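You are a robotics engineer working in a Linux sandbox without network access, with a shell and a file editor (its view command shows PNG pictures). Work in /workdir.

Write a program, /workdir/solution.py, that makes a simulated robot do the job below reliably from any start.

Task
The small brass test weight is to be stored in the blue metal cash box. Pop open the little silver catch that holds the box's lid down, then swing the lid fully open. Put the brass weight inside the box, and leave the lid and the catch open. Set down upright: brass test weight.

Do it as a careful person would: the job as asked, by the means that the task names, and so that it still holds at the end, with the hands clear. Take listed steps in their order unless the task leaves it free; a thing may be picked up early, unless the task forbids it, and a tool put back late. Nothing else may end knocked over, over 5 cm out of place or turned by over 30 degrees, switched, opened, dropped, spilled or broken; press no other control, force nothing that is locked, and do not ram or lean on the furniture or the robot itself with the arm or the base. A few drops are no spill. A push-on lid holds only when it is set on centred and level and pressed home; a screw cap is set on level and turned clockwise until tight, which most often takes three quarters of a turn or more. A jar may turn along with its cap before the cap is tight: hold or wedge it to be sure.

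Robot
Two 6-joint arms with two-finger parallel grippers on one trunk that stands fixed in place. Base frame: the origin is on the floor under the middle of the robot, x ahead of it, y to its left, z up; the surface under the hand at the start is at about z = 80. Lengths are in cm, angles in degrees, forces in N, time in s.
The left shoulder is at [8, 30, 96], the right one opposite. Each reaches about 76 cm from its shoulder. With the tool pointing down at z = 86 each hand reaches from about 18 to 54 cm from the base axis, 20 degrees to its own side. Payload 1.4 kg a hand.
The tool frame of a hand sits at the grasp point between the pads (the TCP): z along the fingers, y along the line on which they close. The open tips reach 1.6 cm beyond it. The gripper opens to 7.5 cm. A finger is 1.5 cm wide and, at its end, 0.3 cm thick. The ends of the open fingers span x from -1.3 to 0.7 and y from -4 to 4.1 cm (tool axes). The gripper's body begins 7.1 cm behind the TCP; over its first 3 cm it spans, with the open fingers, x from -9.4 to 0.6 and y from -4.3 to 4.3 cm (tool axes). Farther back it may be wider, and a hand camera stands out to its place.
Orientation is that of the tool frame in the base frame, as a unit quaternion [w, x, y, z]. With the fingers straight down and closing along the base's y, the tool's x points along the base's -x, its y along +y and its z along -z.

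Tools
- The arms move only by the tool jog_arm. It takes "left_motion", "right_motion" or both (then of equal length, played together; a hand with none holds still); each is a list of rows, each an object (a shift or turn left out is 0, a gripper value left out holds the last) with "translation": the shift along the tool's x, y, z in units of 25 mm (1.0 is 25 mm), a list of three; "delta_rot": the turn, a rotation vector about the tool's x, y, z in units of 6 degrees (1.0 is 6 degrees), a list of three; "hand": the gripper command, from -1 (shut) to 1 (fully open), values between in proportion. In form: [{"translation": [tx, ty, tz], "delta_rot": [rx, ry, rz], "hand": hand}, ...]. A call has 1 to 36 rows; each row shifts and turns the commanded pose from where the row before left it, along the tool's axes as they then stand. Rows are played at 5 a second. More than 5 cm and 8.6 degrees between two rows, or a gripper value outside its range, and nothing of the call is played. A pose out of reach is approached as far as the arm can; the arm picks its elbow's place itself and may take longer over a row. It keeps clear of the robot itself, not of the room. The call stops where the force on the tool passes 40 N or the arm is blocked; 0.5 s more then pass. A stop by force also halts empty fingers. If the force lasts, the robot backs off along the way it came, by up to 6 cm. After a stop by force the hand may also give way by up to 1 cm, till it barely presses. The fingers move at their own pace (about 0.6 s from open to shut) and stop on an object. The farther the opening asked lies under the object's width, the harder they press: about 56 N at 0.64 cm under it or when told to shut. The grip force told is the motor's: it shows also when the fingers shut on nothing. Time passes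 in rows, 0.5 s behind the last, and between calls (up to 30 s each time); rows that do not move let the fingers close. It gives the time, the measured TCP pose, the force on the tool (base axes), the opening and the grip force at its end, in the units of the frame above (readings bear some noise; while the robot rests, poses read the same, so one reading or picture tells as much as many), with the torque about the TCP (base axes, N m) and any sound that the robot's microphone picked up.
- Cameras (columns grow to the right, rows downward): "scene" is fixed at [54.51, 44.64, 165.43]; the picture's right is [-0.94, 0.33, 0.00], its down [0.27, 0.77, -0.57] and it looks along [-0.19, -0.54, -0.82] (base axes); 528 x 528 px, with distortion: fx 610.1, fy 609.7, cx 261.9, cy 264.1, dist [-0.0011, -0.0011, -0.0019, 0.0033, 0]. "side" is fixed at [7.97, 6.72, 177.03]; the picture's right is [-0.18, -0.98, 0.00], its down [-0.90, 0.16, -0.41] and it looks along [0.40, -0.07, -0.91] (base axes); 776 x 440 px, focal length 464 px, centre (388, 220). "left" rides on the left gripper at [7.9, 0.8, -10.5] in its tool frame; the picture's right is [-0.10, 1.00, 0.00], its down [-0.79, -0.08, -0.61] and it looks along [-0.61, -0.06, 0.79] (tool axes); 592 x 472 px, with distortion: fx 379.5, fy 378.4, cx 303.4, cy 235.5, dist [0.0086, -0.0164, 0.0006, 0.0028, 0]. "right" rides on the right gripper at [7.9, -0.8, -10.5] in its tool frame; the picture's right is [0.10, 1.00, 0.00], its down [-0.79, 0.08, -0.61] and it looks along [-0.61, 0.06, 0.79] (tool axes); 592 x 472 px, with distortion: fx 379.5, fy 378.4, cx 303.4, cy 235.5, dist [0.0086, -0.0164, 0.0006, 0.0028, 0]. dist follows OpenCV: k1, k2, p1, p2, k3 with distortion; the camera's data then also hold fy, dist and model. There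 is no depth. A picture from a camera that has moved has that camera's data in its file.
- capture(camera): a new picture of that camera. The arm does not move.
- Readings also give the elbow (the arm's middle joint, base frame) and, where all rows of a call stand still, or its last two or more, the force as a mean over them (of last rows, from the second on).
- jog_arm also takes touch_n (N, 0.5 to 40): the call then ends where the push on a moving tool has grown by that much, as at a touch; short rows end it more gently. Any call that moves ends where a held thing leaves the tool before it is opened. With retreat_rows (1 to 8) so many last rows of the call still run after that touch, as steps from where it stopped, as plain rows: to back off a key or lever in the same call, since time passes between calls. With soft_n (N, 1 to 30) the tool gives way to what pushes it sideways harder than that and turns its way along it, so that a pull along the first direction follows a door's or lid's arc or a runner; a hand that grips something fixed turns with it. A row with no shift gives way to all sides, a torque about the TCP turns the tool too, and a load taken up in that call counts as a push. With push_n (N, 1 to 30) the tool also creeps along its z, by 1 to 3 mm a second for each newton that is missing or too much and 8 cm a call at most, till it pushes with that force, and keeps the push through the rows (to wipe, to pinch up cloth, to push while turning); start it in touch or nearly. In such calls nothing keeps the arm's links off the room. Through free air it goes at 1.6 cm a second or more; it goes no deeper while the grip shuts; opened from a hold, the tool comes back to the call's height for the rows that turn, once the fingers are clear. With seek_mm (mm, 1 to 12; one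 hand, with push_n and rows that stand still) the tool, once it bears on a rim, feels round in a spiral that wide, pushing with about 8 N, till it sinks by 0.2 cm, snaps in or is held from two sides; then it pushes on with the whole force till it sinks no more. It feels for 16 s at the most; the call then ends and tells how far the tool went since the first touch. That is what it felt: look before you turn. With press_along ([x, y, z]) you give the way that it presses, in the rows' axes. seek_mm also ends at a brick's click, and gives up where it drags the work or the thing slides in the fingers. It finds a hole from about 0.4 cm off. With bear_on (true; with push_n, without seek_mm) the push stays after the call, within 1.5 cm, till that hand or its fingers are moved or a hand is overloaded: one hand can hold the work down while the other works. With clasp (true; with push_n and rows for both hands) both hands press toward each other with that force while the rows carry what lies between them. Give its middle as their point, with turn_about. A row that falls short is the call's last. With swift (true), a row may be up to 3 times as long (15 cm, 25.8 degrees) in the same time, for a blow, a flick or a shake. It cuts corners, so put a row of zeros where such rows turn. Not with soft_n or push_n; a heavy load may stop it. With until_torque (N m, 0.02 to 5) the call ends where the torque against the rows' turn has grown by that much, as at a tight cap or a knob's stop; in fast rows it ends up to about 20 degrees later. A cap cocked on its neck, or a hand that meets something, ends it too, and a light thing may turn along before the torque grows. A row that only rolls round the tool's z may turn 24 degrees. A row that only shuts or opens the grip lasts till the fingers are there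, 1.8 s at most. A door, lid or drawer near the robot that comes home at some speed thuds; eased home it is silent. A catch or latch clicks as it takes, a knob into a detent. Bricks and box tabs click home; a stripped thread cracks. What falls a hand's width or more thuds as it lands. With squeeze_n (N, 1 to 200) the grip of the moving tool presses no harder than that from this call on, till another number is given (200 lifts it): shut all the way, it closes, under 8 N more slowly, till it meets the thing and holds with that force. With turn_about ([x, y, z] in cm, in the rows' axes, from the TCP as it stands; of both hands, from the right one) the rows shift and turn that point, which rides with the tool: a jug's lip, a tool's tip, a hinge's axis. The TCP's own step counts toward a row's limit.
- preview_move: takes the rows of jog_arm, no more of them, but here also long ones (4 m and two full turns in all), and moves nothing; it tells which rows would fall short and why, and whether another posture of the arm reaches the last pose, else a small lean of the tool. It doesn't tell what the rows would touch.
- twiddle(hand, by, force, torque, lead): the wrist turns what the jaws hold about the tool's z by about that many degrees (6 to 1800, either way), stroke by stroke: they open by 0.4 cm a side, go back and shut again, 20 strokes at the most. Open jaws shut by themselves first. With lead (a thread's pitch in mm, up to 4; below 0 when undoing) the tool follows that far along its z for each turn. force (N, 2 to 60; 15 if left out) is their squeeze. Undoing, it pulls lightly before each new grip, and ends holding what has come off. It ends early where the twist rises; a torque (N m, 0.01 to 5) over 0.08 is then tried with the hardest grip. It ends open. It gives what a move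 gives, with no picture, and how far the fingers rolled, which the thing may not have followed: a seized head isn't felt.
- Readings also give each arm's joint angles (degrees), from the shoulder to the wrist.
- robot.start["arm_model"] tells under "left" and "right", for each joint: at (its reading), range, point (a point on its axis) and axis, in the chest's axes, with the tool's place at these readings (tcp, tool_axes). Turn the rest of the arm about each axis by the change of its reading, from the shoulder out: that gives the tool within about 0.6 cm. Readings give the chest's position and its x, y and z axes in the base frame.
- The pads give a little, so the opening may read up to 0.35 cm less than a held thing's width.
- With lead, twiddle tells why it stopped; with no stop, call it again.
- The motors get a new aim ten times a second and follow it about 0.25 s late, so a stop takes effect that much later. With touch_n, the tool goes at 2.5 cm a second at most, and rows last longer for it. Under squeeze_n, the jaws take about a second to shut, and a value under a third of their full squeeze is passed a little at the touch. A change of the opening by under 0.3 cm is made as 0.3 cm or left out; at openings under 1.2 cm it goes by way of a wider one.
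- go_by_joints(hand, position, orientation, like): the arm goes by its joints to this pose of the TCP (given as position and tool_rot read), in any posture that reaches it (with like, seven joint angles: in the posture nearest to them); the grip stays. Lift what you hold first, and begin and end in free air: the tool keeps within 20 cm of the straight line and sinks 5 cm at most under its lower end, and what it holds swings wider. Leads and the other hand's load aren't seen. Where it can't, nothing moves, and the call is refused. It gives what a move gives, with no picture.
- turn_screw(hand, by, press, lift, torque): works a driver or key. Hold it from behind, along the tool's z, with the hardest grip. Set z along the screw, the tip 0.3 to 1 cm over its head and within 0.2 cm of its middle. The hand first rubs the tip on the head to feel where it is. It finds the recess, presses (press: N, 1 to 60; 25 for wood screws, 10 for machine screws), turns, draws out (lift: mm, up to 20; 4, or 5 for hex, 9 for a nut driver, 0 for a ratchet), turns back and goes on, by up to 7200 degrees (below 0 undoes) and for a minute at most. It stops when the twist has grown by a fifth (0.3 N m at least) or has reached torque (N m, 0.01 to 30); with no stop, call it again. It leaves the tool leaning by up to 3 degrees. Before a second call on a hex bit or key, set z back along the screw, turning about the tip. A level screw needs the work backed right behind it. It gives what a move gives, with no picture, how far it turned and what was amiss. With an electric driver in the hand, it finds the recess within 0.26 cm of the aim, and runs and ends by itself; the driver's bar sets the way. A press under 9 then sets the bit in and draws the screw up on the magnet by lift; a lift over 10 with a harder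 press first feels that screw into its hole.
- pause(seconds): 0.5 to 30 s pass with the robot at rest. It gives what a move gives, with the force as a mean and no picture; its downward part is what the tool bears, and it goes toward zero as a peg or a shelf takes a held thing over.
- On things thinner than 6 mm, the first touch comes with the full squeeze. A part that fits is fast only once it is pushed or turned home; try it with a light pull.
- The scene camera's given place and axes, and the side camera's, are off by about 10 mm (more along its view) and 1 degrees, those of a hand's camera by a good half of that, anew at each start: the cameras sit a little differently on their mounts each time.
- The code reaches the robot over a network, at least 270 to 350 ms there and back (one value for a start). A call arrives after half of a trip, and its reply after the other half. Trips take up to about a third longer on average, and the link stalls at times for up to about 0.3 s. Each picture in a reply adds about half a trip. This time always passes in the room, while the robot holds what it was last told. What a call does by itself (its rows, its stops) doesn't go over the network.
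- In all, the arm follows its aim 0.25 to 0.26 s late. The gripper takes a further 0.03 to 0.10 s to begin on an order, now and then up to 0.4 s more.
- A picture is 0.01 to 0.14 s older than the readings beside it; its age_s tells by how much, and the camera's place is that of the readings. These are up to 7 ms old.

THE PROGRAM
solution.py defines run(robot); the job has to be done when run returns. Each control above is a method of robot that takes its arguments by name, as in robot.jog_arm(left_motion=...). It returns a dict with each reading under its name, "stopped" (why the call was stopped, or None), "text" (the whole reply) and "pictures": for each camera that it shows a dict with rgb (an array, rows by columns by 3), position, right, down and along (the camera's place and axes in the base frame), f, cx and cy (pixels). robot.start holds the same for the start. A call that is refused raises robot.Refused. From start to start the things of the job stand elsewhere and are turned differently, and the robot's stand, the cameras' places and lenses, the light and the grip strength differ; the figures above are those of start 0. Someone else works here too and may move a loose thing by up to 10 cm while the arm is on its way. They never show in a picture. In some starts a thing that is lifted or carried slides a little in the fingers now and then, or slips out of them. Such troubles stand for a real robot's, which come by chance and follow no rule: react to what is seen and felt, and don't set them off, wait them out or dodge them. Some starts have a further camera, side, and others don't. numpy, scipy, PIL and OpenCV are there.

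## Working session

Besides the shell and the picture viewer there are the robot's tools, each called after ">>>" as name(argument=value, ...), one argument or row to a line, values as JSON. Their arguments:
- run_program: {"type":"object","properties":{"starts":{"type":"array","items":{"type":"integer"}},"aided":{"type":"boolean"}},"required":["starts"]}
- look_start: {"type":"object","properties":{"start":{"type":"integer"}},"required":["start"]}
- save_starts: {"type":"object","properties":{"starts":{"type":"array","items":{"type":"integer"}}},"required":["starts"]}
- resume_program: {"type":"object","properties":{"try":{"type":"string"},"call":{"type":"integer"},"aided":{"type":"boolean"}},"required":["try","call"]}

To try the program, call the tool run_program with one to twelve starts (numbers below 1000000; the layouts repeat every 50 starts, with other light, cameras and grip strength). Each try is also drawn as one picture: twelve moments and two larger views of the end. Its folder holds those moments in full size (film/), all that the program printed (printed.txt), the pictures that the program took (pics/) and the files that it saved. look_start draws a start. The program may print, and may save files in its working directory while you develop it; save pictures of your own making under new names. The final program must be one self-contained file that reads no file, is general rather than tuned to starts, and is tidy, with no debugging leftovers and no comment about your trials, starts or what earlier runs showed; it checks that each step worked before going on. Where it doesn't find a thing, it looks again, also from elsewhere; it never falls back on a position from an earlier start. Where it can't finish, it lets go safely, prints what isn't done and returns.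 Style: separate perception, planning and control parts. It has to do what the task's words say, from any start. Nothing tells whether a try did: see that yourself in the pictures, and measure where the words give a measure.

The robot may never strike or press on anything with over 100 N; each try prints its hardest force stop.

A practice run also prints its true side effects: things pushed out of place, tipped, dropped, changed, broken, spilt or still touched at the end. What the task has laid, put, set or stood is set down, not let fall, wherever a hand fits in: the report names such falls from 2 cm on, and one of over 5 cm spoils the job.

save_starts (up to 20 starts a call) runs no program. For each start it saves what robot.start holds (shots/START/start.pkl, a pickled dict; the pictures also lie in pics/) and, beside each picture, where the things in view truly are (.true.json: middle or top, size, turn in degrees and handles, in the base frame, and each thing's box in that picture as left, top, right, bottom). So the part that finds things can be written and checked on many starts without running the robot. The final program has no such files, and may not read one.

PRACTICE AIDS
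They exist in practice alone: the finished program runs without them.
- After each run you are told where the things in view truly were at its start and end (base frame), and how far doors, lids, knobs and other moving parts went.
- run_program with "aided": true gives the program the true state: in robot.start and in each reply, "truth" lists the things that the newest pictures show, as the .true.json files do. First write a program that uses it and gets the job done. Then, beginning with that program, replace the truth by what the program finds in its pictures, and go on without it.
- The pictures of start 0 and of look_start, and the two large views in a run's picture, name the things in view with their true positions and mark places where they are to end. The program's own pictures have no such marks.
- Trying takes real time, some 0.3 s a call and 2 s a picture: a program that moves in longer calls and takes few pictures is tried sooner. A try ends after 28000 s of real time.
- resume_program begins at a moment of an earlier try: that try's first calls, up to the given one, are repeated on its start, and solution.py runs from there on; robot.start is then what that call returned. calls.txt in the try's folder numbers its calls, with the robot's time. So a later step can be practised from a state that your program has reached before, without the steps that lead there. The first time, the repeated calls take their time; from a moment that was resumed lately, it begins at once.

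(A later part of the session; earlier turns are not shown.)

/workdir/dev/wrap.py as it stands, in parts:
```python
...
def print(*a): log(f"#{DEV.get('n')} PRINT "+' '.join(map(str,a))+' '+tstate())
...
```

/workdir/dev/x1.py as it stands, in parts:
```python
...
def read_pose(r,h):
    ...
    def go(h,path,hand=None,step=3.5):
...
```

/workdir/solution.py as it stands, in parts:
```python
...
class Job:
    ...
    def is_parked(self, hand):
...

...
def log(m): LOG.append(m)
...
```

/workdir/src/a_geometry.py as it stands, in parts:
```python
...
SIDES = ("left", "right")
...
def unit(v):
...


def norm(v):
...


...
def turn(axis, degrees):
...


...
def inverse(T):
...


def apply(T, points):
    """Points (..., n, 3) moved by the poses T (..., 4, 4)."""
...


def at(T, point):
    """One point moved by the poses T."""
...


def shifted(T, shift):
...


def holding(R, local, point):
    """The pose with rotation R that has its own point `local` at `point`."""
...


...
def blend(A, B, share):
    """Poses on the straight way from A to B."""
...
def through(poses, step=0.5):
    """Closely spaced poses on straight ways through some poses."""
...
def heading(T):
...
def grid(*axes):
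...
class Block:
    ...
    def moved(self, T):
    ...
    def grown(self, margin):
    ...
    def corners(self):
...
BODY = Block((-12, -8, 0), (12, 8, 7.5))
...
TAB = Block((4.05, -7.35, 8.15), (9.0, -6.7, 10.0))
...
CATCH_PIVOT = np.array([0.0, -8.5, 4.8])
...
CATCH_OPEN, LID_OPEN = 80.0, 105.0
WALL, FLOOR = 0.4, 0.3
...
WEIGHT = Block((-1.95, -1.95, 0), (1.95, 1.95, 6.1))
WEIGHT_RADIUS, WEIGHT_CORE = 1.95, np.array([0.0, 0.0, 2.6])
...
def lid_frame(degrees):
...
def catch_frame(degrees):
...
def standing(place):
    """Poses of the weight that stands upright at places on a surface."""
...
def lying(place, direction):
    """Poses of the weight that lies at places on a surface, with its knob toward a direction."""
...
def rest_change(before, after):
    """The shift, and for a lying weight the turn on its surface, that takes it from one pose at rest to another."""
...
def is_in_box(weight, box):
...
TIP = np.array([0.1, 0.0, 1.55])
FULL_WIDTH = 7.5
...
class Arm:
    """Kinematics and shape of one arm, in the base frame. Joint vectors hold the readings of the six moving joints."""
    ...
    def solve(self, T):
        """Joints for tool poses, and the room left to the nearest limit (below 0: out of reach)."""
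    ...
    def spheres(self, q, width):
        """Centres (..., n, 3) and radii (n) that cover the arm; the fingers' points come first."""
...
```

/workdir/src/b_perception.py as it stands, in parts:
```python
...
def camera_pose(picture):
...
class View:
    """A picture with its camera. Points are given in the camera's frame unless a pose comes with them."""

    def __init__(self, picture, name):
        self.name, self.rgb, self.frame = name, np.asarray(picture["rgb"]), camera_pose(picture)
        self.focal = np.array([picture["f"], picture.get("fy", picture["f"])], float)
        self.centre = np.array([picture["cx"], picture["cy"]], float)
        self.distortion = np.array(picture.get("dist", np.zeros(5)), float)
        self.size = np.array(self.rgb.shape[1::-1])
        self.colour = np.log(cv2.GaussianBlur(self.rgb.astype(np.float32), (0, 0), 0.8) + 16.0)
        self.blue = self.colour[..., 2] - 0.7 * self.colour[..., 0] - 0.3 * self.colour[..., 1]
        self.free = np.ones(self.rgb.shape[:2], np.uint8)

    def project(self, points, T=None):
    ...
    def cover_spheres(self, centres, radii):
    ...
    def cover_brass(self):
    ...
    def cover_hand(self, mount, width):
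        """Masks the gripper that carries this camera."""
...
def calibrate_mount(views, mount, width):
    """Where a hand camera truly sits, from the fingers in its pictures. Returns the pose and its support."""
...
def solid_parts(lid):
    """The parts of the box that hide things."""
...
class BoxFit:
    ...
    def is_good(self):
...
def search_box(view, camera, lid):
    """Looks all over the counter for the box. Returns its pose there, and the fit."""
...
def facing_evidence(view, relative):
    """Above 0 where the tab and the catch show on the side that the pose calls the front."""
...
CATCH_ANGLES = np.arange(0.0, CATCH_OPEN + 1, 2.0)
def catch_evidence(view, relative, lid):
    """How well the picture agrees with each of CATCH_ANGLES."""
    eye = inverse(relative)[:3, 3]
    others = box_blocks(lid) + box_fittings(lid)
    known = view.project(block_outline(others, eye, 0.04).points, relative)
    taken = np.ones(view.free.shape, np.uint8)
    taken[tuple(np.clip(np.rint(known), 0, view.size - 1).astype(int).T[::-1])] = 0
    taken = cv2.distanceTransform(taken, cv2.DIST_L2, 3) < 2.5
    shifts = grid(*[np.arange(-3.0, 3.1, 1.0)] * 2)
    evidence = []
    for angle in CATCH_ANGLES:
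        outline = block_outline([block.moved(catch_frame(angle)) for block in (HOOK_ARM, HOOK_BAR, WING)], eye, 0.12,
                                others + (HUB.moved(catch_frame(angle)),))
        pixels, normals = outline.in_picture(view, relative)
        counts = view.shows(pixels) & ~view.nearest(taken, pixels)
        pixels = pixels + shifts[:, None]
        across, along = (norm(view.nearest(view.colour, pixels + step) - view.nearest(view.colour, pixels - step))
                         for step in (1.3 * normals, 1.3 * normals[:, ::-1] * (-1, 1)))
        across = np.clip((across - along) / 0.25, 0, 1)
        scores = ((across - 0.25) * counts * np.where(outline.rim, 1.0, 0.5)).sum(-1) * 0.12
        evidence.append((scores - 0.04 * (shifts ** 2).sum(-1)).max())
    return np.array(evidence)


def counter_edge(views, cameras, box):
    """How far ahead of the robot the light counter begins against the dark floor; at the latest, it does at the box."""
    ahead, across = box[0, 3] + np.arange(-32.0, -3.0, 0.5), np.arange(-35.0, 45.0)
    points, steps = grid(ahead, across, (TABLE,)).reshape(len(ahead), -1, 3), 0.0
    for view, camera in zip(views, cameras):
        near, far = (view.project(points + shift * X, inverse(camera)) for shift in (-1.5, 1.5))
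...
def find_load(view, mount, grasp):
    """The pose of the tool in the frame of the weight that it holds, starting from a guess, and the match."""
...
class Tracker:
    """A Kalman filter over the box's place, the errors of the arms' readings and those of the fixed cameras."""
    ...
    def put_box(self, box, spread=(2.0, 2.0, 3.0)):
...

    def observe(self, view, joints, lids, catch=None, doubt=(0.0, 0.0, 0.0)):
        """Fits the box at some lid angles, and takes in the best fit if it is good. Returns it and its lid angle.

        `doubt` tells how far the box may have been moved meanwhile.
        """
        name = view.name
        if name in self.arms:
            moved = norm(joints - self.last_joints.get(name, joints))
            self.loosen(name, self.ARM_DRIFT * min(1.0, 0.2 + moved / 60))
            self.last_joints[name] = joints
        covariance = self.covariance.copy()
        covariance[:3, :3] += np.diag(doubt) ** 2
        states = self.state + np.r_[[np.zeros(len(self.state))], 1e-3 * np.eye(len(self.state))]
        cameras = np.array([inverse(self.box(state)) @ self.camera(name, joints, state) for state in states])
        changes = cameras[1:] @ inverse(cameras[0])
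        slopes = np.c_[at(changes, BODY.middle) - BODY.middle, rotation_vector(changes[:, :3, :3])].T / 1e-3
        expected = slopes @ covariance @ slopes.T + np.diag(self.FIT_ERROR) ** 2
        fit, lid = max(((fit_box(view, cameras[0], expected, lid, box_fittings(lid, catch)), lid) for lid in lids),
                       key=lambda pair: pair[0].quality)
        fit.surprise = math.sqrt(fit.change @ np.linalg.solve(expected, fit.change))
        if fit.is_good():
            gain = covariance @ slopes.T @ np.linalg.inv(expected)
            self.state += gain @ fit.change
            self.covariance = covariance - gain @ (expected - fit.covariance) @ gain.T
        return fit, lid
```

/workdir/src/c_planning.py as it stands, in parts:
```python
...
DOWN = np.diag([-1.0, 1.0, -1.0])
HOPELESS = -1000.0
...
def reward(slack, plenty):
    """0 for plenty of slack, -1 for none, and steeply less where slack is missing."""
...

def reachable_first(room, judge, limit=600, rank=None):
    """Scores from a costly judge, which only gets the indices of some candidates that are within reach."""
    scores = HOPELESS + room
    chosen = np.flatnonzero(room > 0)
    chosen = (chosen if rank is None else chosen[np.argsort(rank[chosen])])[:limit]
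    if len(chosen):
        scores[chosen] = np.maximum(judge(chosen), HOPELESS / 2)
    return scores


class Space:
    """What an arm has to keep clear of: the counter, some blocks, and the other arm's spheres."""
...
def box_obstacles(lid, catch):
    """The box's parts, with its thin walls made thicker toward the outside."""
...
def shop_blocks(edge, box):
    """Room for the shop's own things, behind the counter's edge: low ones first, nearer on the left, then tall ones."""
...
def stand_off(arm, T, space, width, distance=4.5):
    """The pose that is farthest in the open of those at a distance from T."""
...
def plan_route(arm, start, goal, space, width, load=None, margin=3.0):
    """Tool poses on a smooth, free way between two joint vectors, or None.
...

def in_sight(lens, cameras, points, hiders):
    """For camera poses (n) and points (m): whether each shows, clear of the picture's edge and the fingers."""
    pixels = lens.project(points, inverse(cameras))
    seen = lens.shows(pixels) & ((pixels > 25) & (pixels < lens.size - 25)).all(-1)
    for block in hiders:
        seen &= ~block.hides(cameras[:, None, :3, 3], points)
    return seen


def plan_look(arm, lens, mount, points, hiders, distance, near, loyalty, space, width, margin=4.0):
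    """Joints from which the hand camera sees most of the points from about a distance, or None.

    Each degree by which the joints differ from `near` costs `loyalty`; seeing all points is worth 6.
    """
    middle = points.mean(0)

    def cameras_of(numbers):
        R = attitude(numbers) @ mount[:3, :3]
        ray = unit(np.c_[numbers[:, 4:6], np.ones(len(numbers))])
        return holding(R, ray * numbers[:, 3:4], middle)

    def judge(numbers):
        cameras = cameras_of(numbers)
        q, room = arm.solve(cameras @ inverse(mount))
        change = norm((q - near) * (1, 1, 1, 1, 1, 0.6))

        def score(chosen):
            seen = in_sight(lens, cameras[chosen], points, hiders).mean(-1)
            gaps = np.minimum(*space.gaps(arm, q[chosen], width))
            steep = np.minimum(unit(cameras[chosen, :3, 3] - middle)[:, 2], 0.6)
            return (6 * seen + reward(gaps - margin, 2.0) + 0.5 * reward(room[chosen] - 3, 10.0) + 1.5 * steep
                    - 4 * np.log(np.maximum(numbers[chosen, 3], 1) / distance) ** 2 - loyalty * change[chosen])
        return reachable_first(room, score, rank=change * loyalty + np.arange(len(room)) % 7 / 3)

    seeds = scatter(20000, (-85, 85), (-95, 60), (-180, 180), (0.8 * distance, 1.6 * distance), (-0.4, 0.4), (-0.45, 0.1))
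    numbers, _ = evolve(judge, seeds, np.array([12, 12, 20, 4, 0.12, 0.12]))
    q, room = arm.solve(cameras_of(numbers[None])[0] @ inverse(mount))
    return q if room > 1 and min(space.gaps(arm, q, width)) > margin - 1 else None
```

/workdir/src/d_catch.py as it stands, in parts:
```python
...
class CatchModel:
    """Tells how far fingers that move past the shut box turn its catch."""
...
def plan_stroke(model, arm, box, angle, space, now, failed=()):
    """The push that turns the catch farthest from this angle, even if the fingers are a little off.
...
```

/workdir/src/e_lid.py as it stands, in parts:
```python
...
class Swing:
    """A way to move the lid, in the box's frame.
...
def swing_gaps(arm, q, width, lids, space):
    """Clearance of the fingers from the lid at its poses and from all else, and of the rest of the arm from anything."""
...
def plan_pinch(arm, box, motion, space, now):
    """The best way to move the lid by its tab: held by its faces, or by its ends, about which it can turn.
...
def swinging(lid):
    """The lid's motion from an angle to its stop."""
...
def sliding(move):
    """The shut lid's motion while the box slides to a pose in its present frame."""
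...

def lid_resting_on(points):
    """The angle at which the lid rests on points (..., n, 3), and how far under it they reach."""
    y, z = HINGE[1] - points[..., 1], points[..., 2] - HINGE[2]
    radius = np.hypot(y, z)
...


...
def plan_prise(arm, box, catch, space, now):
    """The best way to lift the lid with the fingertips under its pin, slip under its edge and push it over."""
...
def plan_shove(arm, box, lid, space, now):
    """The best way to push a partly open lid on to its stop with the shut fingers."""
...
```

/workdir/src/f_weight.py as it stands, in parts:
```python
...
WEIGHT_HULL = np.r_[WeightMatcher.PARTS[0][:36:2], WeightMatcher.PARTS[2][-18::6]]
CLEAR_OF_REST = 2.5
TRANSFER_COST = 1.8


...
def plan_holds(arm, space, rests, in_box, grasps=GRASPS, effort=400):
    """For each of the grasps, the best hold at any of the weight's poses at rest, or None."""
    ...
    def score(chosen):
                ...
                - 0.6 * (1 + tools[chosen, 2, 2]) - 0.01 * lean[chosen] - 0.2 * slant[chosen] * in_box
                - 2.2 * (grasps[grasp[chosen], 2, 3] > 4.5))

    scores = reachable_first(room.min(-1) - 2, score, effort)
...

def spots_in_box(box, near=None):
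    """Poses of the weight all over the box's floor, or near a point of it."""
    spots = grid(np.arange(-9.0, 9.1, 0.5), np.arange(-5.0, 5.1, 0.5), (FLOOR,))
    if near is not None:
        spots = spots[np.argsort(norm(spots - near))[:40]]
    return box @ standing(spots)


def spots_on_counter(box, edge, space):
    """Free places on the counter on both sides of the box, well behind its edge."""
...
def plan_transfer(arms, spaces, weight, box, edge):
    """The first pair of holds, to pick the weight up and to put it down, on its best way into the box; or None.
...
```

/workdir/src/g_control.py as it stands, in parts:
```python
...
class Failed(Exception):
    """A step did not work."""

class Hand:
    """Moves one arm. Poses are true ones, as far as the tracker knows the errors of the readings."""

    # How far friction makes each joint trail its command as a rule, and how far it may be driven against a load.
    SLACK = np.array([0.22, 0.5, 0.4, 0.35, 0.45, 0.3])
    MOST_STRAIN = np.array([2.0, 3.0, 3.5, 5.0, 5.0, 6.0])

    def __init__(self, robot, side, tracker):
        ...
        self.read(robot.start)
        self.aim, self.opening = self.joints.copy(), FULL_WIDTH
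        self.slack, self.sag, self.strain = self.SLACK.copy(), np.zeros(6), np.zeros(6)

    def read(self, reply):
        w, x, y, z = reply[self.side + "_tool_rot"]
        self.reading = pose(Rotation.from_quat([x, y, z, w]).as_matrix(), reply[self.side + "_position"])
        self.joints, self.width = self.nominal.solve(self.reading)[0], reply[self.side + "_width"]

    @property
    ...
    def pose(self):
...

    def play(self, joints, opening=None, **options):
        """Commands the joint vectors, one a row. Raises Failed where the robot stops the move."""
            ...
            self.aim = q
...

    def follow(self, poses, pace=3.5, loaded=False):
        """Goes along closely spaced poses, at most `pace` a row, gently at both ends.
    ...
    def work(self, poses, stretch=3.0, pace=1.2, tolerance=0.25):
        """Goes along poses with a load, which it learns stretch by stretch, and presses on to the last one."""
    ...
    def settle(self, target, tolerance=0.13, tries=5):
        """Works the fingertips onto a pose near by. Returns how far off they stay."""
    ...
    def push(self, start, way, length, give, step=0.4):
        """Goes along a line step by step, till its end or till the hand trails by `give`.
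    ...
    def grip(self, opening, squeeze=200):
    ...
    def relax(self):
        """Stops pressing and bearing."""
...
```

```bash
cd /workdir; cp -r src /tmp/src_bak1; python3 - <<'E'
import re
def sub(path, a, b, n=1):
    s=open(path).read(); assert s.count(a)>=1,(path,a); open(path,'w').write(s.replace(a,b,n))
P='src/b_perception.py'
sub(P,'''    """A picture with its camera. Points are given in the camera's frame unless a pose comes with them."""

    def __init__(self, picture, name):
        self.name, self.rgb, self.frame = name, np.asarray(picture["rgb"]), camera_pose(picture)
''','''    """A picture with its camera, and the joints of the arm that carries it.

    Points are given in the camera's frame unless a pose comes with them.
    """

    def __init__(self, picture, name, joints=None):
        self.name, self.joints, self.rgb, self.frame = name, joints, np.asarray(picture["rgb"]), camera_pose(picture)
''')
sub(P,'''    def observe(self, view, joints, lids, catch=None, doubt=(0.0, 0.0, 0.0)):''','''    def observe(self, view, lids, catch=None, doubt=(0.0, 0.0, 0.0)):''')
sub(P,'''        name = view.name
        if name in self.arms:''','''        name, joints = view.name, view.joints
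        if name in self.arms:''')
sub(P,'''        evidence.append((scores - 0.04 * (shifts ** 2).sum(-1)).max())
    return np.array(evidence)
''','''        evidence.append((scores - 0.04 * (shifts ** 2).sum(-1)).max())
    return np.array(evidence) * min(1.0, 0.25 + catch_aspect(eye))


def catch_aspect(eyes):
    """How well eyes in the box's frame can tell the catch's angle: 0 from its edge, 1 from aslant, 2 from its front."""
    front = -unit(eyes - CATCH_PIVOT - 2.0 * Z + 0.5 * Y)[..., 1]
    return np.minimum(np.abs(front) / 0.35, 1.0) + np.clip(front / 0.6, 0.0, 1.0)
''')
open(P,'a').write('''

class Scene:
    """What is known of the things, and how pictures correct it.

    `home` is the place where the box belongs, in the box's frame: only the robot's own pushes take it from there.
    `seen_catch` is the catch's angle where it is sure enough to help in fitting the box.
    """

    GOOD_MATCH = 0.62

    def __init__(self, tracker):
        self.tracker, self.edge, self.facing_sure = tracker, None, False
        self.catch, self.seen_catch, self.lid = 0.0, 0.0, 0.0
        self.home, self.touched_at = np.eye(4), None
        self.weight, self.dropped = None, False

    @property
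    def box(self):
        return self.tracker.box()

    def camera(self, view):
        return self.tracker.camera(view.name, view.joints)

    def is_near_home(self, shift, spin):
        return norm(self.home[:3, 3]) < shift and abs(heading(self.home)) < spin

    def note_touch(self):
        """From now till it is seen again, the box's moves are the robot's doing."""
        if self.touched_at is None:
            self.touched_at = self.box

    def note_seen(self):
        if self.touched_at is not None:
            self.home, self.touched_at = inverse(self.box) @ self.touched_at @ self.home, None

    def find_box(self, views):
        """Looks for the box anywhere in some pictures. Returns whether it is found."""
        found = []
        for lid in (self.lid, LID_OPEN if self.lid < 50 else 0.0, 70.0, 35.0):
            found += [(view, lid) + search_box(view, self.camera(view), lid) for view in views]
            _, lid, box, fit = max(found, key=lambda entry: entry[3].quality)
            if self.catch < 20 or fit.quality > 1.9:
                break
        if not fit.is_good():
            return False
        if lid < 1:
            votes = [facing_evidence(view, fit.relative) * np.sign(other[:3, 0] @ box[:3, 0])
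                     for view, angle, other, fit in found if angle < 1 and fit.is_good() and norm((other - box)[:3, 3]) < 7]
            facing = box[:3, 0] @ self.box[:3, 0] if self.facing_sure else sum(votes)
            box = box @ pose(turn(Z, 180.0 * (facing < 0)))
        self.lid = lid
        self.tracker.put_box(box)
        for view in views:
            self.tracker.observe(view, (lid,))
        self.note_seen()
        if self.edge is None:
            self.edge = counter_edge(views, [self.camera(view) for view in views], self.box)
        return True

    def see_box(self, view, lids=None, doubt=(0.05, 0.05, 0.2)):
        """Corrects the box's pose, and the lid's angle among some, from a hand camera's picture. Returns the fit."""
        view.cover_brass()
        for spread in (doubt, (1.5, 1.5, 4.0), (4.0, 4.0, 8.0)):
            fit, lid = self.tracker.observe(view, lids or (self.lid,), self.seen_catch, spread)
            if fit.is_good():
                self.lid = lid
                self.note_seen()
                break
        if not self.facing_sure and self.lid < 1 and fit.support > 0.5:
            self.facing_sure = True
            if facing_evidence(view, fit.relative) < 0:
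                self.tracker.state[2] += 180.0
        return fit

    def read_catch(self, view, fit):
        """Weighs a picture against the angle that the catch is expected at."""
        evidence = catch_evidence(view, fit.relative, self.lid)
        self.catch = CATCH_ANGLES[(evidence - np.minimum(((CATCH_ANGLES - self.catch) / 25) ** 2, 1.5)).argmax()]
        self.seen_catch = self.catch if evidence.max() > 4 else None

    def find_weight(self, views):
        """Looks for the weight anywhere on the free part of the counter or in the box. Returns whether it is found."""
        def allowed(points):
            return (points[:, 0] > self.edge - 4) & (points[:, 0] < self.edge + 38) & (np.abs(points[:, 1]) < 60)

        weight, match = max((find_weight(view, self.camera(view), self.box, self.lid, allowed, 0.03 if self.dropped else 0.2)
                             for view in views), key=lambda pair: pair[1])
        self.weight = weight if match > self.GOOD_MATCH else None
        return self.weight is not None

    def see_weight(self, view, reach=12.0):
        """The weight's pose near where it was, from a hand camera's picture, or None."""
        centre = at(self.weight, WEIGHT_CORE)
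        weight, match = find_weight(view, self.camera(view), self.box, self.lid,
                                    lambda points: norm(points - centre) < reach, 0.01 if self.dropped else 0.1)
        return weight if match > self.GOOD_MATCH else None
''')
C='src/c_planning.py'
sub(C,'''def plan_look(arm, lens, mount, points, hiders, distance, near, loyalty, space, width, margin=4.0):
    """Joints from which the hand camera sees most of the points from about a distance, or None.

    Each degree by which the joints differ from `near` costs `loyalty`; seeing all points is worth 6.
    """
    middle = points.mean(0)
''','''def plan_look(arm, lens, mount, sight, hiders, near, loyalty, space, width, margin=4.0):
    """Joints from which the hand camera has a good view of a sight, or None.

    Each degree by which the joints differ from `near` costs `loyalty`; seeing all points is worth 6.
    """
    points, distance, middle = sight.points, sight.distance, sight.points.mean(0)
''')
sub(C,'''                    - 4 * np.log(np.maximum(numbers[chosen, 3], 1) / distance) ** 2 - loyalty * change[chosen])''',
'''                    - 4 * np.log(np.maximum(numbers[chosen, 3], 1) / distance) ** 2 - loyalty * change[chosen]
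                    + sight.merit(cameras[chosen, :3, 3]))''')
sub(C,'''def in_sight(''','''class Sight:
    """Points to look at, the best distance for it, and a function that rates places of the camera."""

    def __init__(self, points, distance, merit=lambda eyes: 0.0):
        self.points, self.distance, self.merit = points, distance, merit


def box_sight(box, lid, catch):
    """The whole box, and while it is shut its catch."""
    catch = apply(catch_frame(catch), [(0.5, -8.7, 8.8), (-1.2, -8.9, 8.8), (0, -10.4, 6.1), (0, -10.4, 3.5)])
    rim = np.r_[grid((-12, -6, 6, 12), (-8,), (8.2,)), grid((-12, 12), (-3, 8), (8.2,))]
    if lid < 1:
        return Sight(apply(box, np.r_[rim, [(0, 8, 8.2)], catch]), 24.0,
                     lambda eyes: 1.2 * catch_aspect(apply(inverse(box), eyes)))
    top = apply(lid_frame(lid), grid((-12.2, 0, 12.2), (-8.2,), (7.8,)))
    return Sight(apply(box, np.r_[rim, top, catch[:2]]), 34.0)


def in_sight(''')
L='src/e_lid.py'
sub(L,'''def lid_resting_on(''','''def plan_tow(arm, box, move, lid, space, now):
    """The best way to slide the open box to a pose in its present frame, with a wall pinched from above."""
    places = [(x, -7.8, 0.0) for x in (-9, -7, 4, 6.5, 9)] + [(x, y, 90.0) for x in (-11.8, 11.8) for y in (-5, -2, 1)]
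    choices = grid(np.arange(len(places)), (0.0, 180.0), np.arange(-50.0, 51.0, 10.0))
    x, y, across = np.array(places)[choices[:, 0].astype(int)].T
    R = turn(Z, across + choices[:, 1]) @ DOWN @ turn(Y, choices[:, 2])
    start = holding(R, TIP, np.c_[x, y, np.full(len(x), BODY.high[2] - 2.2)])
    above = shifted(start, 4.5 * unit(Z - R[:, :, 2]))
    q, room = arm.solve(box @ np.stack([above, start, move @ start, move @ above], 1))
    on_lid, _, rest = swing_gaps(arm, q[:, :2], 3.4, box @ lid_frame(lid), space)
    scores = (2 * reward(room.min(-1) - 1.5, 8.0) + 2 * reward(np.minimum(on_lid, rest).min(-1) - 0.7, 1.8)
              - 0.005 * np.abs(choices[:, 2]) - 0.03 * np.hypot(x, y) - 0.001 * norm(q[:, 0] - now))
    best = scores.argmax()
    return Swing(arm.side, scores[best], above[best], [sliding(move)(np.linspace(0, 1, 20)) @ start[best]],
                 move @ above[best], 3.4, WALL)


def lid_resting_on(''')
W='src/f_weight.py'
sub(W,'''                - 2.2 * (grasps[grasp[chosen], 2, 3] > 4.5))
''','''                - KNOB_COST * is_by_knob(grasps[grasp[chosen]])
                - 0.04 * in_box * norm(rests[rest[chosen], :3, 3] - rests[:, :3, 3].mean(0)))
''')
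sub(W,'''TRANSFER_COST = 1.8
''','''TRANSFER_COST, KNOB_COST = 1.8, 2.2


def is_by_knob(grasps):
    return grasps[..., 2, 3] > 4.5
''')
sub(W,'''def spots_in_box(box, near=None):
    """Poses of the weight all over the box's floor, or near a point of it."""
    spots = grid(np.arange(-9.0, 9.1, 0.5), np.arange(-5.0, 5.1, 0.5), (FLOOR,))
    if near is not None:
        spots = spots[np.argsort(norm(spots - near))[:40]]
    return box @ standing(spots)
''','''def spots_in_box(box):
    """Poses of the weight all over the box's floor."""
    return box @ standing(grid(np.arange(-9.0, 9.1, 0.5), np.arange(-5.0, 5.1, 0.5), (FLOOR,)))
''')
open(W,'a').write('''

# ---- Choosing among hands, ways and places ----

class Planner:
    """Makes the plans for the scene as it is known, and the hands as they stand."""

    HARDEST_ANGLE = 52.0
    DRAG_COST = 1.3
    # Pulls and turns that keep the box near its home, then some that have to be undone, each with its cost.
    DETOURS = ((2.0, 20.0, DRAG_COST), (4.0, 45.0, 2.0), (4.0, 70.0, 2.4))

    def __init__(self, scene, hands):
        self.scene, self.hands, self.catch_model, self.failed_strokes = scene, hands, CatchModel(), []

    def space(self, side, box=None, lid="as it is", weight=True):
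        """The obstacles for one arm: maybe with the box elsewhere, its lid at another angle or None, or no weight."""
        scene, other = self.scene, self.hands[SIDES[side == "left"]]
        box = scene.box if box is None else box
        blocks = [block.moved(box) for block in box_obstacles(scene.lid if lid == "as it is" else lid, scene.catch)]
        if weight and scene.weight is not None:
            blocks.append(WEIGHT.moved(scene.weight))
        centres, radii = other.arm.spheres(other.rest if self.hands[side].is_parked() else other.joints, FULL_WIDTH)
        keep = (radii > 0) | (np.arange(len(radii)) % 6 == 0)
        return Space(blocks + shop_blocks(scene.edge, box), (centres[keep], radii[keep] + 2.0))

    def route(self, hand, goal):
        load = None if hand.grasp is None else apply(inverse(hand.grasp), WEIGHT_HULL)
        for margin in (3.5, 2.0):
            route = plan_route(hand.arm, hand.joints, goal, self.space(hand.side), hand.width, load, margin)
            if route is not None:
                return route
        return None

    def look(self, hand, sight, near, loyalty):
        hiders = [block.moved(self.scene.box).grown(-0.15) for block in solid_parts(self.scene.lid)]
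        return plan_look(hand.arm, hand.lens(), self.scene.tracker.mounts[hand.side], sight, hiders, near, loyalty,
                         self.space(hand.side), hand.width)

    def stroke(self, sides, angle, box):
        return best_of(plan_stroke(self.catch_model, self.hands[side].arm, box, angle, self.space(side, box),
                                   self.hands[side].joints, self.failed_strokes) for side in sides)

    def swing(self, sides, box):
        lid, found = self.scene.lid, []
        for side in sides:
            arm, joints, space = self.hands[side].arm, self.hands[side].joints, self.space(side, box, None)
            found += [plan_pinch(arm, box, swinging(lid), space, joints),
                      plan_shove(arm, box, lid, space, joints) if lid > 20
                      else plan_prise(arm, box, max(self.scene.catch, 60.0), space, joints)]
        return best_of(found)

    def drag(self, sides, move):
        """How to slide the box to a pose in its present frame: by its tab while it is shut, else by a wall."""
        box, lid = self.scene.box, self.scene.lid
        return best_of(plan_pinch(hand.arm, box, sliding(move), self.space(hand.side, box, None), hand.joints) if lid < 1
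                       else plan_tow(hand.arm, box, move, lid, self.space(hand.side), hand.joints)
                       for hand in map(self.hands.get, sides))

    def places(self, pull, spins):
        """Poses of the box that are drawn toward the robot and turned from its home, on a way clear of the weight."""
        scene = self.scene
        home = scene.box @ scene.home
        shift = pull * unit(min((hand.arm.base - home[:3, 3] for hand in self.hands.values()), key=norm) * (1, 1, 0))
        shift[0] = min(0.0, max(shift[0], scene.edge + 7.5 - home[0, 3]))
        goals = [shifted(home @ pose(turn(Z, spin)), shift) for spin in spins]
        return [goal for goal in goals if scene.weight is None or min(
            BODY.moved(box).distance(at(scene.weight, WEIGHT_CORE)) for box in blend(scene.box, goal, np.linspace(0.2, 1, 5))) > 4]

    def best_place(self, rate, best, offers):
        """The best of (worth, move of the box or None, side), and the offers of a pose and its cost, rated by a function."""
        for goal, cost in offers:
            if best[0] < -1.1 - cost:
                worth, side = rate(goal)
                if worth - cost > best[0]:
                    move = inverse(self.scene.box) @ goal
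                    best = max(best, (worth - cost + 0.5 * self.drag(SIDES, move).score, move, side), key=lambda entry: entry[0])
        return best[1:]

    def place_for_catch(self):
        """How the box should be moved for its catch to be within reach (None: not at all), and the hand for the catch."""
        def rate(box):
            stroke = self.stroke(SIDES, max(self.scene.catch, self.HARDEST_ANGLE), box)
            return stroke.score, stroke.side

        worth, side = rate(self.scene.box)
        return self.best_place(rate, (worth, None, side), [(goal, cost) for pull, spin, cost in self.DETOURS
                                                           for goal in self.places(pull, (-spin, spin))])

    def place_for_lid(self):
        """How the box should be moved to be near its home, with its lid and its floor within reach, and the lid's hand."""
        def rate(box):
            swing = self.swing(SIDES, box)
            hold = best_of(hold for side, hand in self.hands.items() for hold in plan_holds(
                hand.arm, self.space(side, box, LID_OPEN, False), spots_in_box(box), True, effort=1000))
            return swing.score + (hold.score if hold else -20.0), swing.side

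        worth, side = rate(self.scene.box) if self.scene.is_near_home(3.0, 24.0) else (HOPELESS, SIDES[0])
        pull, spin, cost = self.DETOURS[0]
        return self.best_place(rate, (worth, None, side), [(goal, cost) for goal in self.places(pull, (0.0, -spin, spin))])

    def transfer(self):
        scene = self.scene
        return plan_transfer({side: hand.arm for side, hand in self.hands.items()},
                             {side: self.space(side, weight=False) for side in SIDES}, scene.weight, scene.box, scene.edge)

    def place_for_load(self, hand):
        """The best hold to put the carried weight down: in the box, or else on the counter; or None."""
        box, space = self.scene.box, self.space(hand.side)
        spots = spots_on_counter(box, self.scene.edge, space)
        for rests, in_box, least in ((spots_in_box(box), True, -3.5), (standing(spots), False, -20),
                                     (np.concatenate([lying(spots, way) for way in range(0, 360, 45)]), False, -20)):
            hold = plan_holds(hand.arm, space, rests, in_box, hand.grasp[None], 600)[0]
            if hold and hold.score > least - KNOB_COST * is_by_knob(hand.grasp):
                return hold
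        return None
''')
sub(C,'''def reachable_first(''','''def best_of(plans):
    return max((plan for plan in plans if plan), key=lambda plan: plan.score, default=None)


def reachable_first(''')
G='src/g_control.py'
sub(G,'''    """Moves one arm. Poses are true ones, as far as the tracker knows the errors of the readings."""
''','''    """Moves one arm. Poses are true ones, as far as the tracker knows the errors of the readings.

    While it carries the weight, `grasp` is the tool's pose in the weight's frame.
    """
''')
sub(G,'''        self.aim, self.opening = self.joints.copy(), FULL_WIDTH
''','''        self.aim, self.opening, self.grasp, self.rest = self.joints.copy(), FULL_WIDTH, None, None
''')
sub(G,'''    def play(self, joints''','''    def is_parked(self):
        return norm(self.joints - self.rest) < 6

    def lens(self):
        """A view that tells which part of the camera's picture the fingers leave free."""
        view = View(self.robot.start["pictures"][self.side], self.side)
        view.cover_hand(self.tracker.mounts[self.side], self.width)
        return view

    def play(self, joints''')
E
cat > src/h_job.py <<'E'


class Job:
    """The steps of the job. Each may be called again after a failure, and does only what is left to do."""

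    def __init__(self, robot):
        self.robot, pictures = robot, robot.start["pictures"]
        self.tracker = Tracker({side: Arm(robot.start, side) for side in SIDES},
                               {name: camera_pose(picture) for name, picture in pictures.items() if name not in SIDES})
        self.hands = {side: Hand(robot, side, self.tracker) for side in SIDES}
        self.scene = Scene(self.tracker)
        self.planner = Planner(self.scene, self.hands)
        self.tries_left = {"stroke": 14, "swing": 6, "drag": 6, "tow": 2, "transfer": 12}
        self.set_down = False

    def may_try(self, what):
        self.tries_left[what] -= 1
        return self.tries_left[what] >= 0

    # ---- Moving about ----

    def travel(self, hand, goal):
        """Takes an arm to a joint vector on a free way."""
        route = self.planner.route(hand, goal)
        if route is None:
            raise Failed(f"there is no free way for the {hand.side} arm")
        hand.follow(route) if hand.grasp is None else hand.follow(route, 2.5, True)

    def park(self, hand):
        if not hand.is_parked():
            self.travel(hand, hand.rest)

    def use(self, side):
        """The hand of that side, with the other one out of its way."""
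        self.park(self.hands[SIDES[side == "left"]])
        return self.hands[side]

    def approach(self, hand, hover):
        """Takes a hand to a pose in the box's frame from the open, looking at the box from there and again on arrival.

        Returns the pose in the open, in the box's frame.
        """
        box = self.scene.box
        outside = stand_off(hand.arm, box @ hover, self.planner.space(hand.side), hand.width)
        self.travel(hand, hand.arm.solve(outside)[0])
        self.confirm_box(hand, box)
        hand.move(self.scene.box @ hover)
        self.confirm_box(hand, box)
        return inverse(box) @ outside

    def back_off(self, hand):
        """Lets go of the box and moves a hand a little into the open."""
        if hand.grasp is not None and hand.width < 0.8:
            hand.grasp, self.scene.dropped = None, True
        space = self.planner.space(hand.side)
        if hand.grasp is not None:
            hand.work(through([hand.pose, stand_off(hand.arm, hand.pose, space, hand.width, 3.0)]))
        elif not hand.is_parked():
            hand.relax()
            if hand.opening < hand.width - 0.2:
                hand.grip(min(FULL_WIDTH, hand.width + 3.0))
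            hand.move(stand_off(hand.arm, hand.pose, space, hand.width))

    # ---- Looking ----

    def view(self, name):
        """A new picture, with the robot masked out."""
        view = View(self.robot.capture(camera=name)["pictures"][name], name,
                    self.hands[name].joints if name in self.hands else None)
        for hand in self.hands.values():
            if hand.side == name:
                view.cover_hand(self.tracker.mounts[name], hand.width)
            else:
                centres, radii = hand.arm.spheres(hand.joints, hand.width)
                view.cover_spheres(apply(inverse(self.scene.camera(view)), centres), radii + 1.0)
        return view

    def fixed_views(self):
        return [self.view(name) for name in self.tracker.fixed]

    def get_ready(self, hand):
        """Lifts a hand out of the way and finds where its camera sits."""
        start, outward = self.robot.start, np.sign(hand.pose[1, 3])
        views = [View(start["pictures"][hand.side], hand.side)]
        mount = inverse(read_pose(start, hand.side)) @ views[0].frame
        raised = shifted(read_pose(start, hand.side), 9.0 * Z)
        rest = pose(turn(Z, 25.0 * outward) @ turn(Y, -15.0) @ DOWN, (29.0, 42.0 * outward, 103.0))
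        for target, pace in ((raised, 1.5), (rest, 3.5)):
            hand.move(target, pace)
            views.append(View(self.robot.capture(camera=hand.side)["pictures"][hand.side], hand.side))
        self.tracker.mounts[hand.side], hand.rest = calibrate_mount(views, mount, hand.width)[0], hand.joints

    def look_at(self, hand, sight, near, loyalty):
        goal = self.planner.look(hand, sight, near, loyalty)
        if goal is None:
            raise Failed(f"the {hand.side} hand has no place to look from")
        self.travel(hand, goal)

    def survey_box(self, hand, near, loyalty=0.02, lids=None, doubt=(0.05, 0.05, 0.2)):
        """Looks at the whole box and its catch, from a posture like `near`. Returns the picture and the fit."""
        scene, box = self.scene, self.scene.box
        self.look_at(hand, box_sight(box, scene.lid, scene.catch), near, loyalty)
        view = self.view(hand.side)
        fit = scene.see_box(view, lids, doubt)
        if not fit.is_good() or scene.box[:3, 0] @ box[:3, 0] < 0:
            raise Failed("the box is not as expected")
        return view, fit

    def get_to_know(self, hand, near):
        """Has a hand look at the box if it has not done so yet, which tells the errors of its readings."""
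        if hand.side not in self.tracker.last_joints:
            self.survey_box(hand, hand.arm.solve(near)[0])

    def confirm_box(self, hand, box):
        """Looks at the box from where the hand is, to see that it is about at a pose."""
        self.scene.see_box(self.view(hand.side))
        if norm(apply(self.scene.box, BODY.corners()) - apply(box, BODY.corners())).max() > 2.0:
            raise Failed("the box has moved")

    def search(self, find):
        """Offers pictures to a function till it finds its thing: the fixed cameras', then the free hands' from high up."""
        if find(self.fixed_views()):
            return True
        for hand in [hand for hand in self.hands.values() if hand.grasp is None]:
            resting, outward, found = hand.pose, np.sign(hand.pose[1, 3]), False
            high = shifted(resting, 9.0 * Z)
            hand.move(high, 3.5)
            for ahead, aside, yaw in ((32.0, 30.0, 0.0), (34.0, 16.0, -25.0), (46.0, 20.0, -45.0)):
                if not found:
                    hand.move(pose(turn(Z, yaw * outward) @ turn(Y, -15.0) @ DOWN, (ahead, aside * outward, 113.0)), 3.5)
                    found = find([self.view(hand.side)])
            hand.follow(through([hand.pose, high, resting]))
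            if found:
                return True
        return False

    def take_stock(self):
        """Takes the free hands out of the way and finds the things anew."""
        scene = self.scene
        for hand in self.hands.values():
            if hand.rest is None:
                self.get_ready(hand)
        if not all(hand.is_parked() for hand in self.hands.values()):
            for hand in self.hands.values():
                self.back_off(hand)
            scene.find_box(self.fixed_views())
            for hand in self.hands.values():
                if hand.grasp is None:
                    self.park(hand)
        if not self.search(scene.find_box):
            raise Failed("the box was not found")
        if self.carrier() is None and not self.search(scene.find_weight):
            raise Failed("the weight was not found")

    # ---- The catch ----

    def push_catch(self, hand, stroke):
        """Makes a stroke and looks how far it has turned the catch."""
        scene, planner, before = self.scene, self.planner, self.scene.catch
        outside = self.approach(hand, stroke.hover)
        scene.note_touch()
        box, scene.seen_catch = scene.box, None
        passed, _ = hand.push(box @ stroke.start, box[:3, :3] @ stroke.way, stroke.length + 0.15,
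                              1.5 + 1.3 * min(stroke.way[2], 0.0) ** 2)
        scene.catch = planner.catch_model.follow(before, inverse(box) @ passed)
        hand.move(box @ stroke.hover, 1.0)
        hand.move(box @ outside)
        scene.read_catch(*self.survey_box(hand, hand.joints, doubt=(0.5, 0.5, 1.5)))
        planner.failed_strokes = planner.failed_strokes + [stroke] if scene.catch < before + 8 else []

    def is_catch_open(self):
        return self.scene.catch > (75 if len(self.planner.failed_strokes) < 2 else 69)

    def open_catch(self):
        scene, planner = self.scene, self.planner
        if not self.is_catch_open() and scene.lid < 1 and self.tries_left["stroke"] > 0:
            move, side = planner.place_for_catch()
            if move is not None and self.tries_left["drag"] > 2:
                self.drag_box(move, "drag")
            hand = self.use(side)
            hand.grip(0.0, 15)
            hover = scene.box @ planner.stroke([side], scene.catch, scene.box).hover
            scene.read_catch(*self.survey_box(hand, hand.arm.solve(hover)[0]))
            while not self.is_catch_open() and self.may_try("stroke"):
                stroke = planner.stroke([side], scene.catch, scene.box)
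                if stroke.score < -20:
                    raise Failed("the catch is out of reach")
                self.push_catch(hand, stroke)
                if len(planner.failed_strokes) % 3 == 2 and not self.is_catch_open():
                    raise Failed("the catch does not follow")
        if scene.catch < 40 and scene.lid < 1:
            raise Failed("the catch does not open")

    # ---- The lid, and the box's place ----

    def swing(self, hand, swing, squeeze):
        """Moves the lid, or the whole box, in a planned way."""
        hand.grip(swing.opening, squeeze)
        self.approach(hand, swing.hover)
        self.scene.note_touch()
        box = self.scene.box
        hover, start = box @ swing.hover, box @ swing.legs[0][0]
        hand.settle(hover, 0.2, 3)
        if swing.opening:
            hand.move(start, 0.8)
            hand.settle(start, 0.2)
            hand.grip(0.0, squeeze)
            if not swing.held / 2 - 0.1 < hand.width < swing.held + 0.45:
                raise Failed("the fingers have missed their hold on the box")
        else:
            way = (start - hover)[:3, 3]
            hand.push(hover, unit(way), norm(way), 0.9)
        for leg in swing.legs:
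            hand.work(box @ leg, *((3.0, 1.2) if leg is swing.legs[-1] else (1.0, 0.5)))
        hand.relax()
        hand.grip(swing.opening)
        hand.move(box @ swing.leave)

    def drag_box(self, move, kind):
        """Slides the box to a pose in its present frame."""
        scene, drag = self.scene, self.planner.drag(SIDES, move)
        if drag.score > -20 and self.may_try(kind):
            hand = self.use(drag.side)
            self.get_to_know(hand, scene.box @ drag.hover)
            self.swing(hand, self.planner.drag([hand.side], move), 45)
            self.tracker.move_box(move)
            self.survey_box(hand, hand.joints, doubt=(1.2, 1.2, 5.0))

    def open_lid(self):
        scene, planner = self.scene, self.planner
        while scene.lid < 100 and self.may_try("swing"):
            move, side = planner.place_for_lid() if scene.lid < 1 else (None, planner.swing(SIDES, scene.box).side)
            if move is not None:
                self.drag_box(move, "drag")
            hand = self.use(side)
            self.get_to_know(hand, pose(DOWN, at(scene.box, TAB.middle)))
            swing = planner.swing([side], scene.box)
            if swing.score > -20:
                self.swing(hand, swing, 15)
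                scene.lid = LID_OPEN
                self.survey_box(hand, hand.joints, 0.004, (LID_OPEN, 101.0, 97.0, 92.0, 85.0, 0.0), (0.7, 0.7, 2.0))
        if scene.lid < 84:
            raise Failed("the lid does not open")

    def restore_box(self):
        """Slides the open box part of the way back if it has strayed far from its home."""
        if not self.scene.is_near_home(4.2, 27.0) and self.carrier() is None and not self.set_down:
            self.drag_box(blend(np.eye(4), self.scene.home, 0.5), "tow")

    # ---- The weight ----

    def carrier(self):
        return next((hand for hand in self.hands.values() if hand.grasp is not None), None)

    def pick_up(self, hand, hold):
        """Grasps the weight, looking at it on the way down, and lifts it."""
        scene, path = self.scene, hold.path
        hand.grip(FULL_WIDTH)
        self.travel(hand, hand.arm.solve(path[-1])[0])
        for stop in (1, 0):
            seen = scene.see_weight(self.view(hand.side))
            if seen is None:
                raise Failed("the weight is not where it was")
            move, scene.weight = rest_change(hold.rest, seen), seen
            if norm(at(move @ hold.path[0], TIP) - at(path[0], TIP)) > 3.0 or seen[:3, 2] @ hold.rest[:3, 2] < 0.9:
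                raise Failed("the weight has moved")
            path = move @ hold.path
            hand.follow(through([hand.pose] + list(path[stop:-1 if stop else 1][::-1])), 1.2)
        hand.settle(path[0], 0.2, 3)
        hand.grip(0.0, 50)
        if not 1.0 < hand.width < 4.4:
            raise Failed("the weight was missed")
        hand.grasp, scene.weight, self.set_down = hold.grasp, None, False
        hand.work(through(path[:2]), 1.5, 0.8)
        hand.work(through(path[1:]), 4.0, 1.5, 0.5)

    def has_slid(self, hand):
        """Looks how the weight sits in the fingers, and tells whether that has changed much."""
        if hand.width < 0.8:
            raise Failed("the weight has slipped out of the fingers")
        grasp, match = find_load(self.view(hand.side), self.tracker.mounts[hand.side], hand.grasp)
        change = grasp @ inverse(hand.grasp)
        if match < 0.75 or (change[2, 2] > 0.98 and norm(at(change, WEIGHT_CORE) - WEIGHT_CORE) < 1.0):
            return False
        hand.grasp = grasp
        return True

    def put_down(self, hand, hold):
        """Carries the weight over its place, lowers it till the surface bears it, and lets go.

        Keeps hold of it if it has slid in the fingers.
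        """
        scene, box, path = self.scene, self.scene.box, hold.path
        if self.has_slid(hand):
            return
        self.travel(hand, hand.arm.solve(path[-1])[0])
        hand.work(path[-1:], tolerance=0.4)
        if is_in_box(hold.rest, box):
            self.confirm_box(hand, box)
            path = scene.box @ inverse(box) @ path
        if self.has_slid(hand):
            return
        hand.work(through(path[:0:-1]), 3.0, 1.0, 0.35)
        _, left = hand.push(path[1], -Z, CLEAR_OF_REST + 2.5, 1.3)
        if left < 0.3:
            raise Failed("the weight met no surface")
        hand.relax()
        if hand.width < 0.8:
            raise Failed("the weight has slipped out of the fingers")
        scene.weight, hand.grasp = path[0] @ inverse(hand.grasp), None
        hand.grip(FULL_WIDTH)
        self.set_down = True
        hand.follow(through([hand.pose] + list(path[1:])), 1.2)
        self.check_weight(hand)

    def check_weight(self, hand):
        """Looks for the weight that has been put down, from above if it does not show from where the hand is."""
        scene = self.scene
        seen = scene.see_weight(self.view(hand.side))
        if seen is None or seen[2, 2] < 0.5:
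            self.look_at(hand, Sight(apply(scene.weight, WEIGHT_HULL), 24.0), hand.joints, 0.004)
            seen = scene.see_weight(self.view(hand.side), 25.0)
        if seen is None:
            raise Failed("the weight is not where it was put")
        scene.weight, scene.dropped = seen, seen[2, 2] < 0.5

    def is_stored(self):
        weight = self.scene.weight
        return self.set_down and weight is not None and weight[2, 2] > 0.9 and is_in_box(weight, self.scene.box)

    def store_weight(self):
        while not self.is_stored():
            if not self.may_try("transfer"):
                raise Failed("the weight does not get into the box")
            hand = self.carrier()
            if hand:
                place = self.planner.place_for_load(hand)
            else:
                pick, place = self.planner.transfer() or (None, None)
            if place is None:
                raise Failed("there is no way to move the weight")
            if not hand:
                hand = self.use(pick.side)
                self.get_to_know(hand, place.path[-1])
                self.pick_up(hand, pick)
            self.put_down(hand, place)

    # ---- The whole job ----

    def finish(self):
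        """Puts down what is still held and takes the hands away."""
        for hand in self.hands.values():
            while hand.grasp is not None:
                place = self.planner.place_for_load(hand)
                if place is None or self.tries_left["transfer"] < -3:
                    raise Failed("there is no place for the weight")
                self.may_try("transfer")
                self.put_down(hand, place)
            self.park(hand)

    def left_undone(self):
        checks = {"the catch is not fully open": self.scene.catch > 69, "the lid is not fully open": self.scene.lid > 100,
                  "the weight is not set down in the box": self.is_stored(),
                  "the box is out of place": self.scene.is_near_home(5.0, 30.0)}
        return [text for text, done in checks.items() if not done]


def attempt(robot, steps):
    """Runs some steps in their order. Returns whether all went through."""
    try:
        for step in steps:
            step()
        return True
    except (Failed, robot.Refused) as trouble:
        print(f"A step failed: {trouble}.")
        return False


def run(robot):
    job = Job(robot)
    steps = (job.take_stock, job.open_catch, job.open_lid, job.restore_box, job.store_weight, job.finish)
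    if not any(attempt(robot, steps) for _ in range(12)) and job.scene.edge is not None:
        for hand in job.hands.values():
            attempt(robot, [lambda: job.back_off(hand)])
        attempt(robot, [job.finish])
    print("; ".join(job.left_undone()) or "The weight stands in the open box.")
E
python3 - <<'E'
def sub(path, a, b, n=1):
    s=open(path).read(); assert s.count(a)>=1,(path,a); open(path,'w').write(s.replace(a,b,n))
G='/workdir/src/g_control.py'
sub(G,'''        w, x, y, z = reply[self.side + "_tool_rot"]
        self.reading = pose(Rotation.from_quat([x, y, z, w]).as_matrix(), reply[self.side + "_position"])
        self.joints, self.width = self.nominal.solve(self.reading)[0], reply[self.side + "_width"]
''','''        self.joints, self.width = self.nominal.solve(read_pose(reply, self.side))[0], reply[self.side + "_width"]
''')
sub(G,'''class Hand:''','''def read_pose(reply, side):
    w, x, y, z = reply[side + "_tool_rot"]
    return pose(Rotation.from_quat([x, y, z, w]).as_matrix(), reply[side + "_position"])


class Hand:''')
P='/workdir/src/b_perception.py'
sub(P,'''    def observe(self, view, lids''','''    def move_box(self, move):
        """Takes the box to a pose in its present frame."""
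        self.state[:3] += np.r_[self.box()[:2, :3] @ move[:3, 3], heading(move)]

    def observe(self, view, lids''')
E
```

```text
(no output)
```

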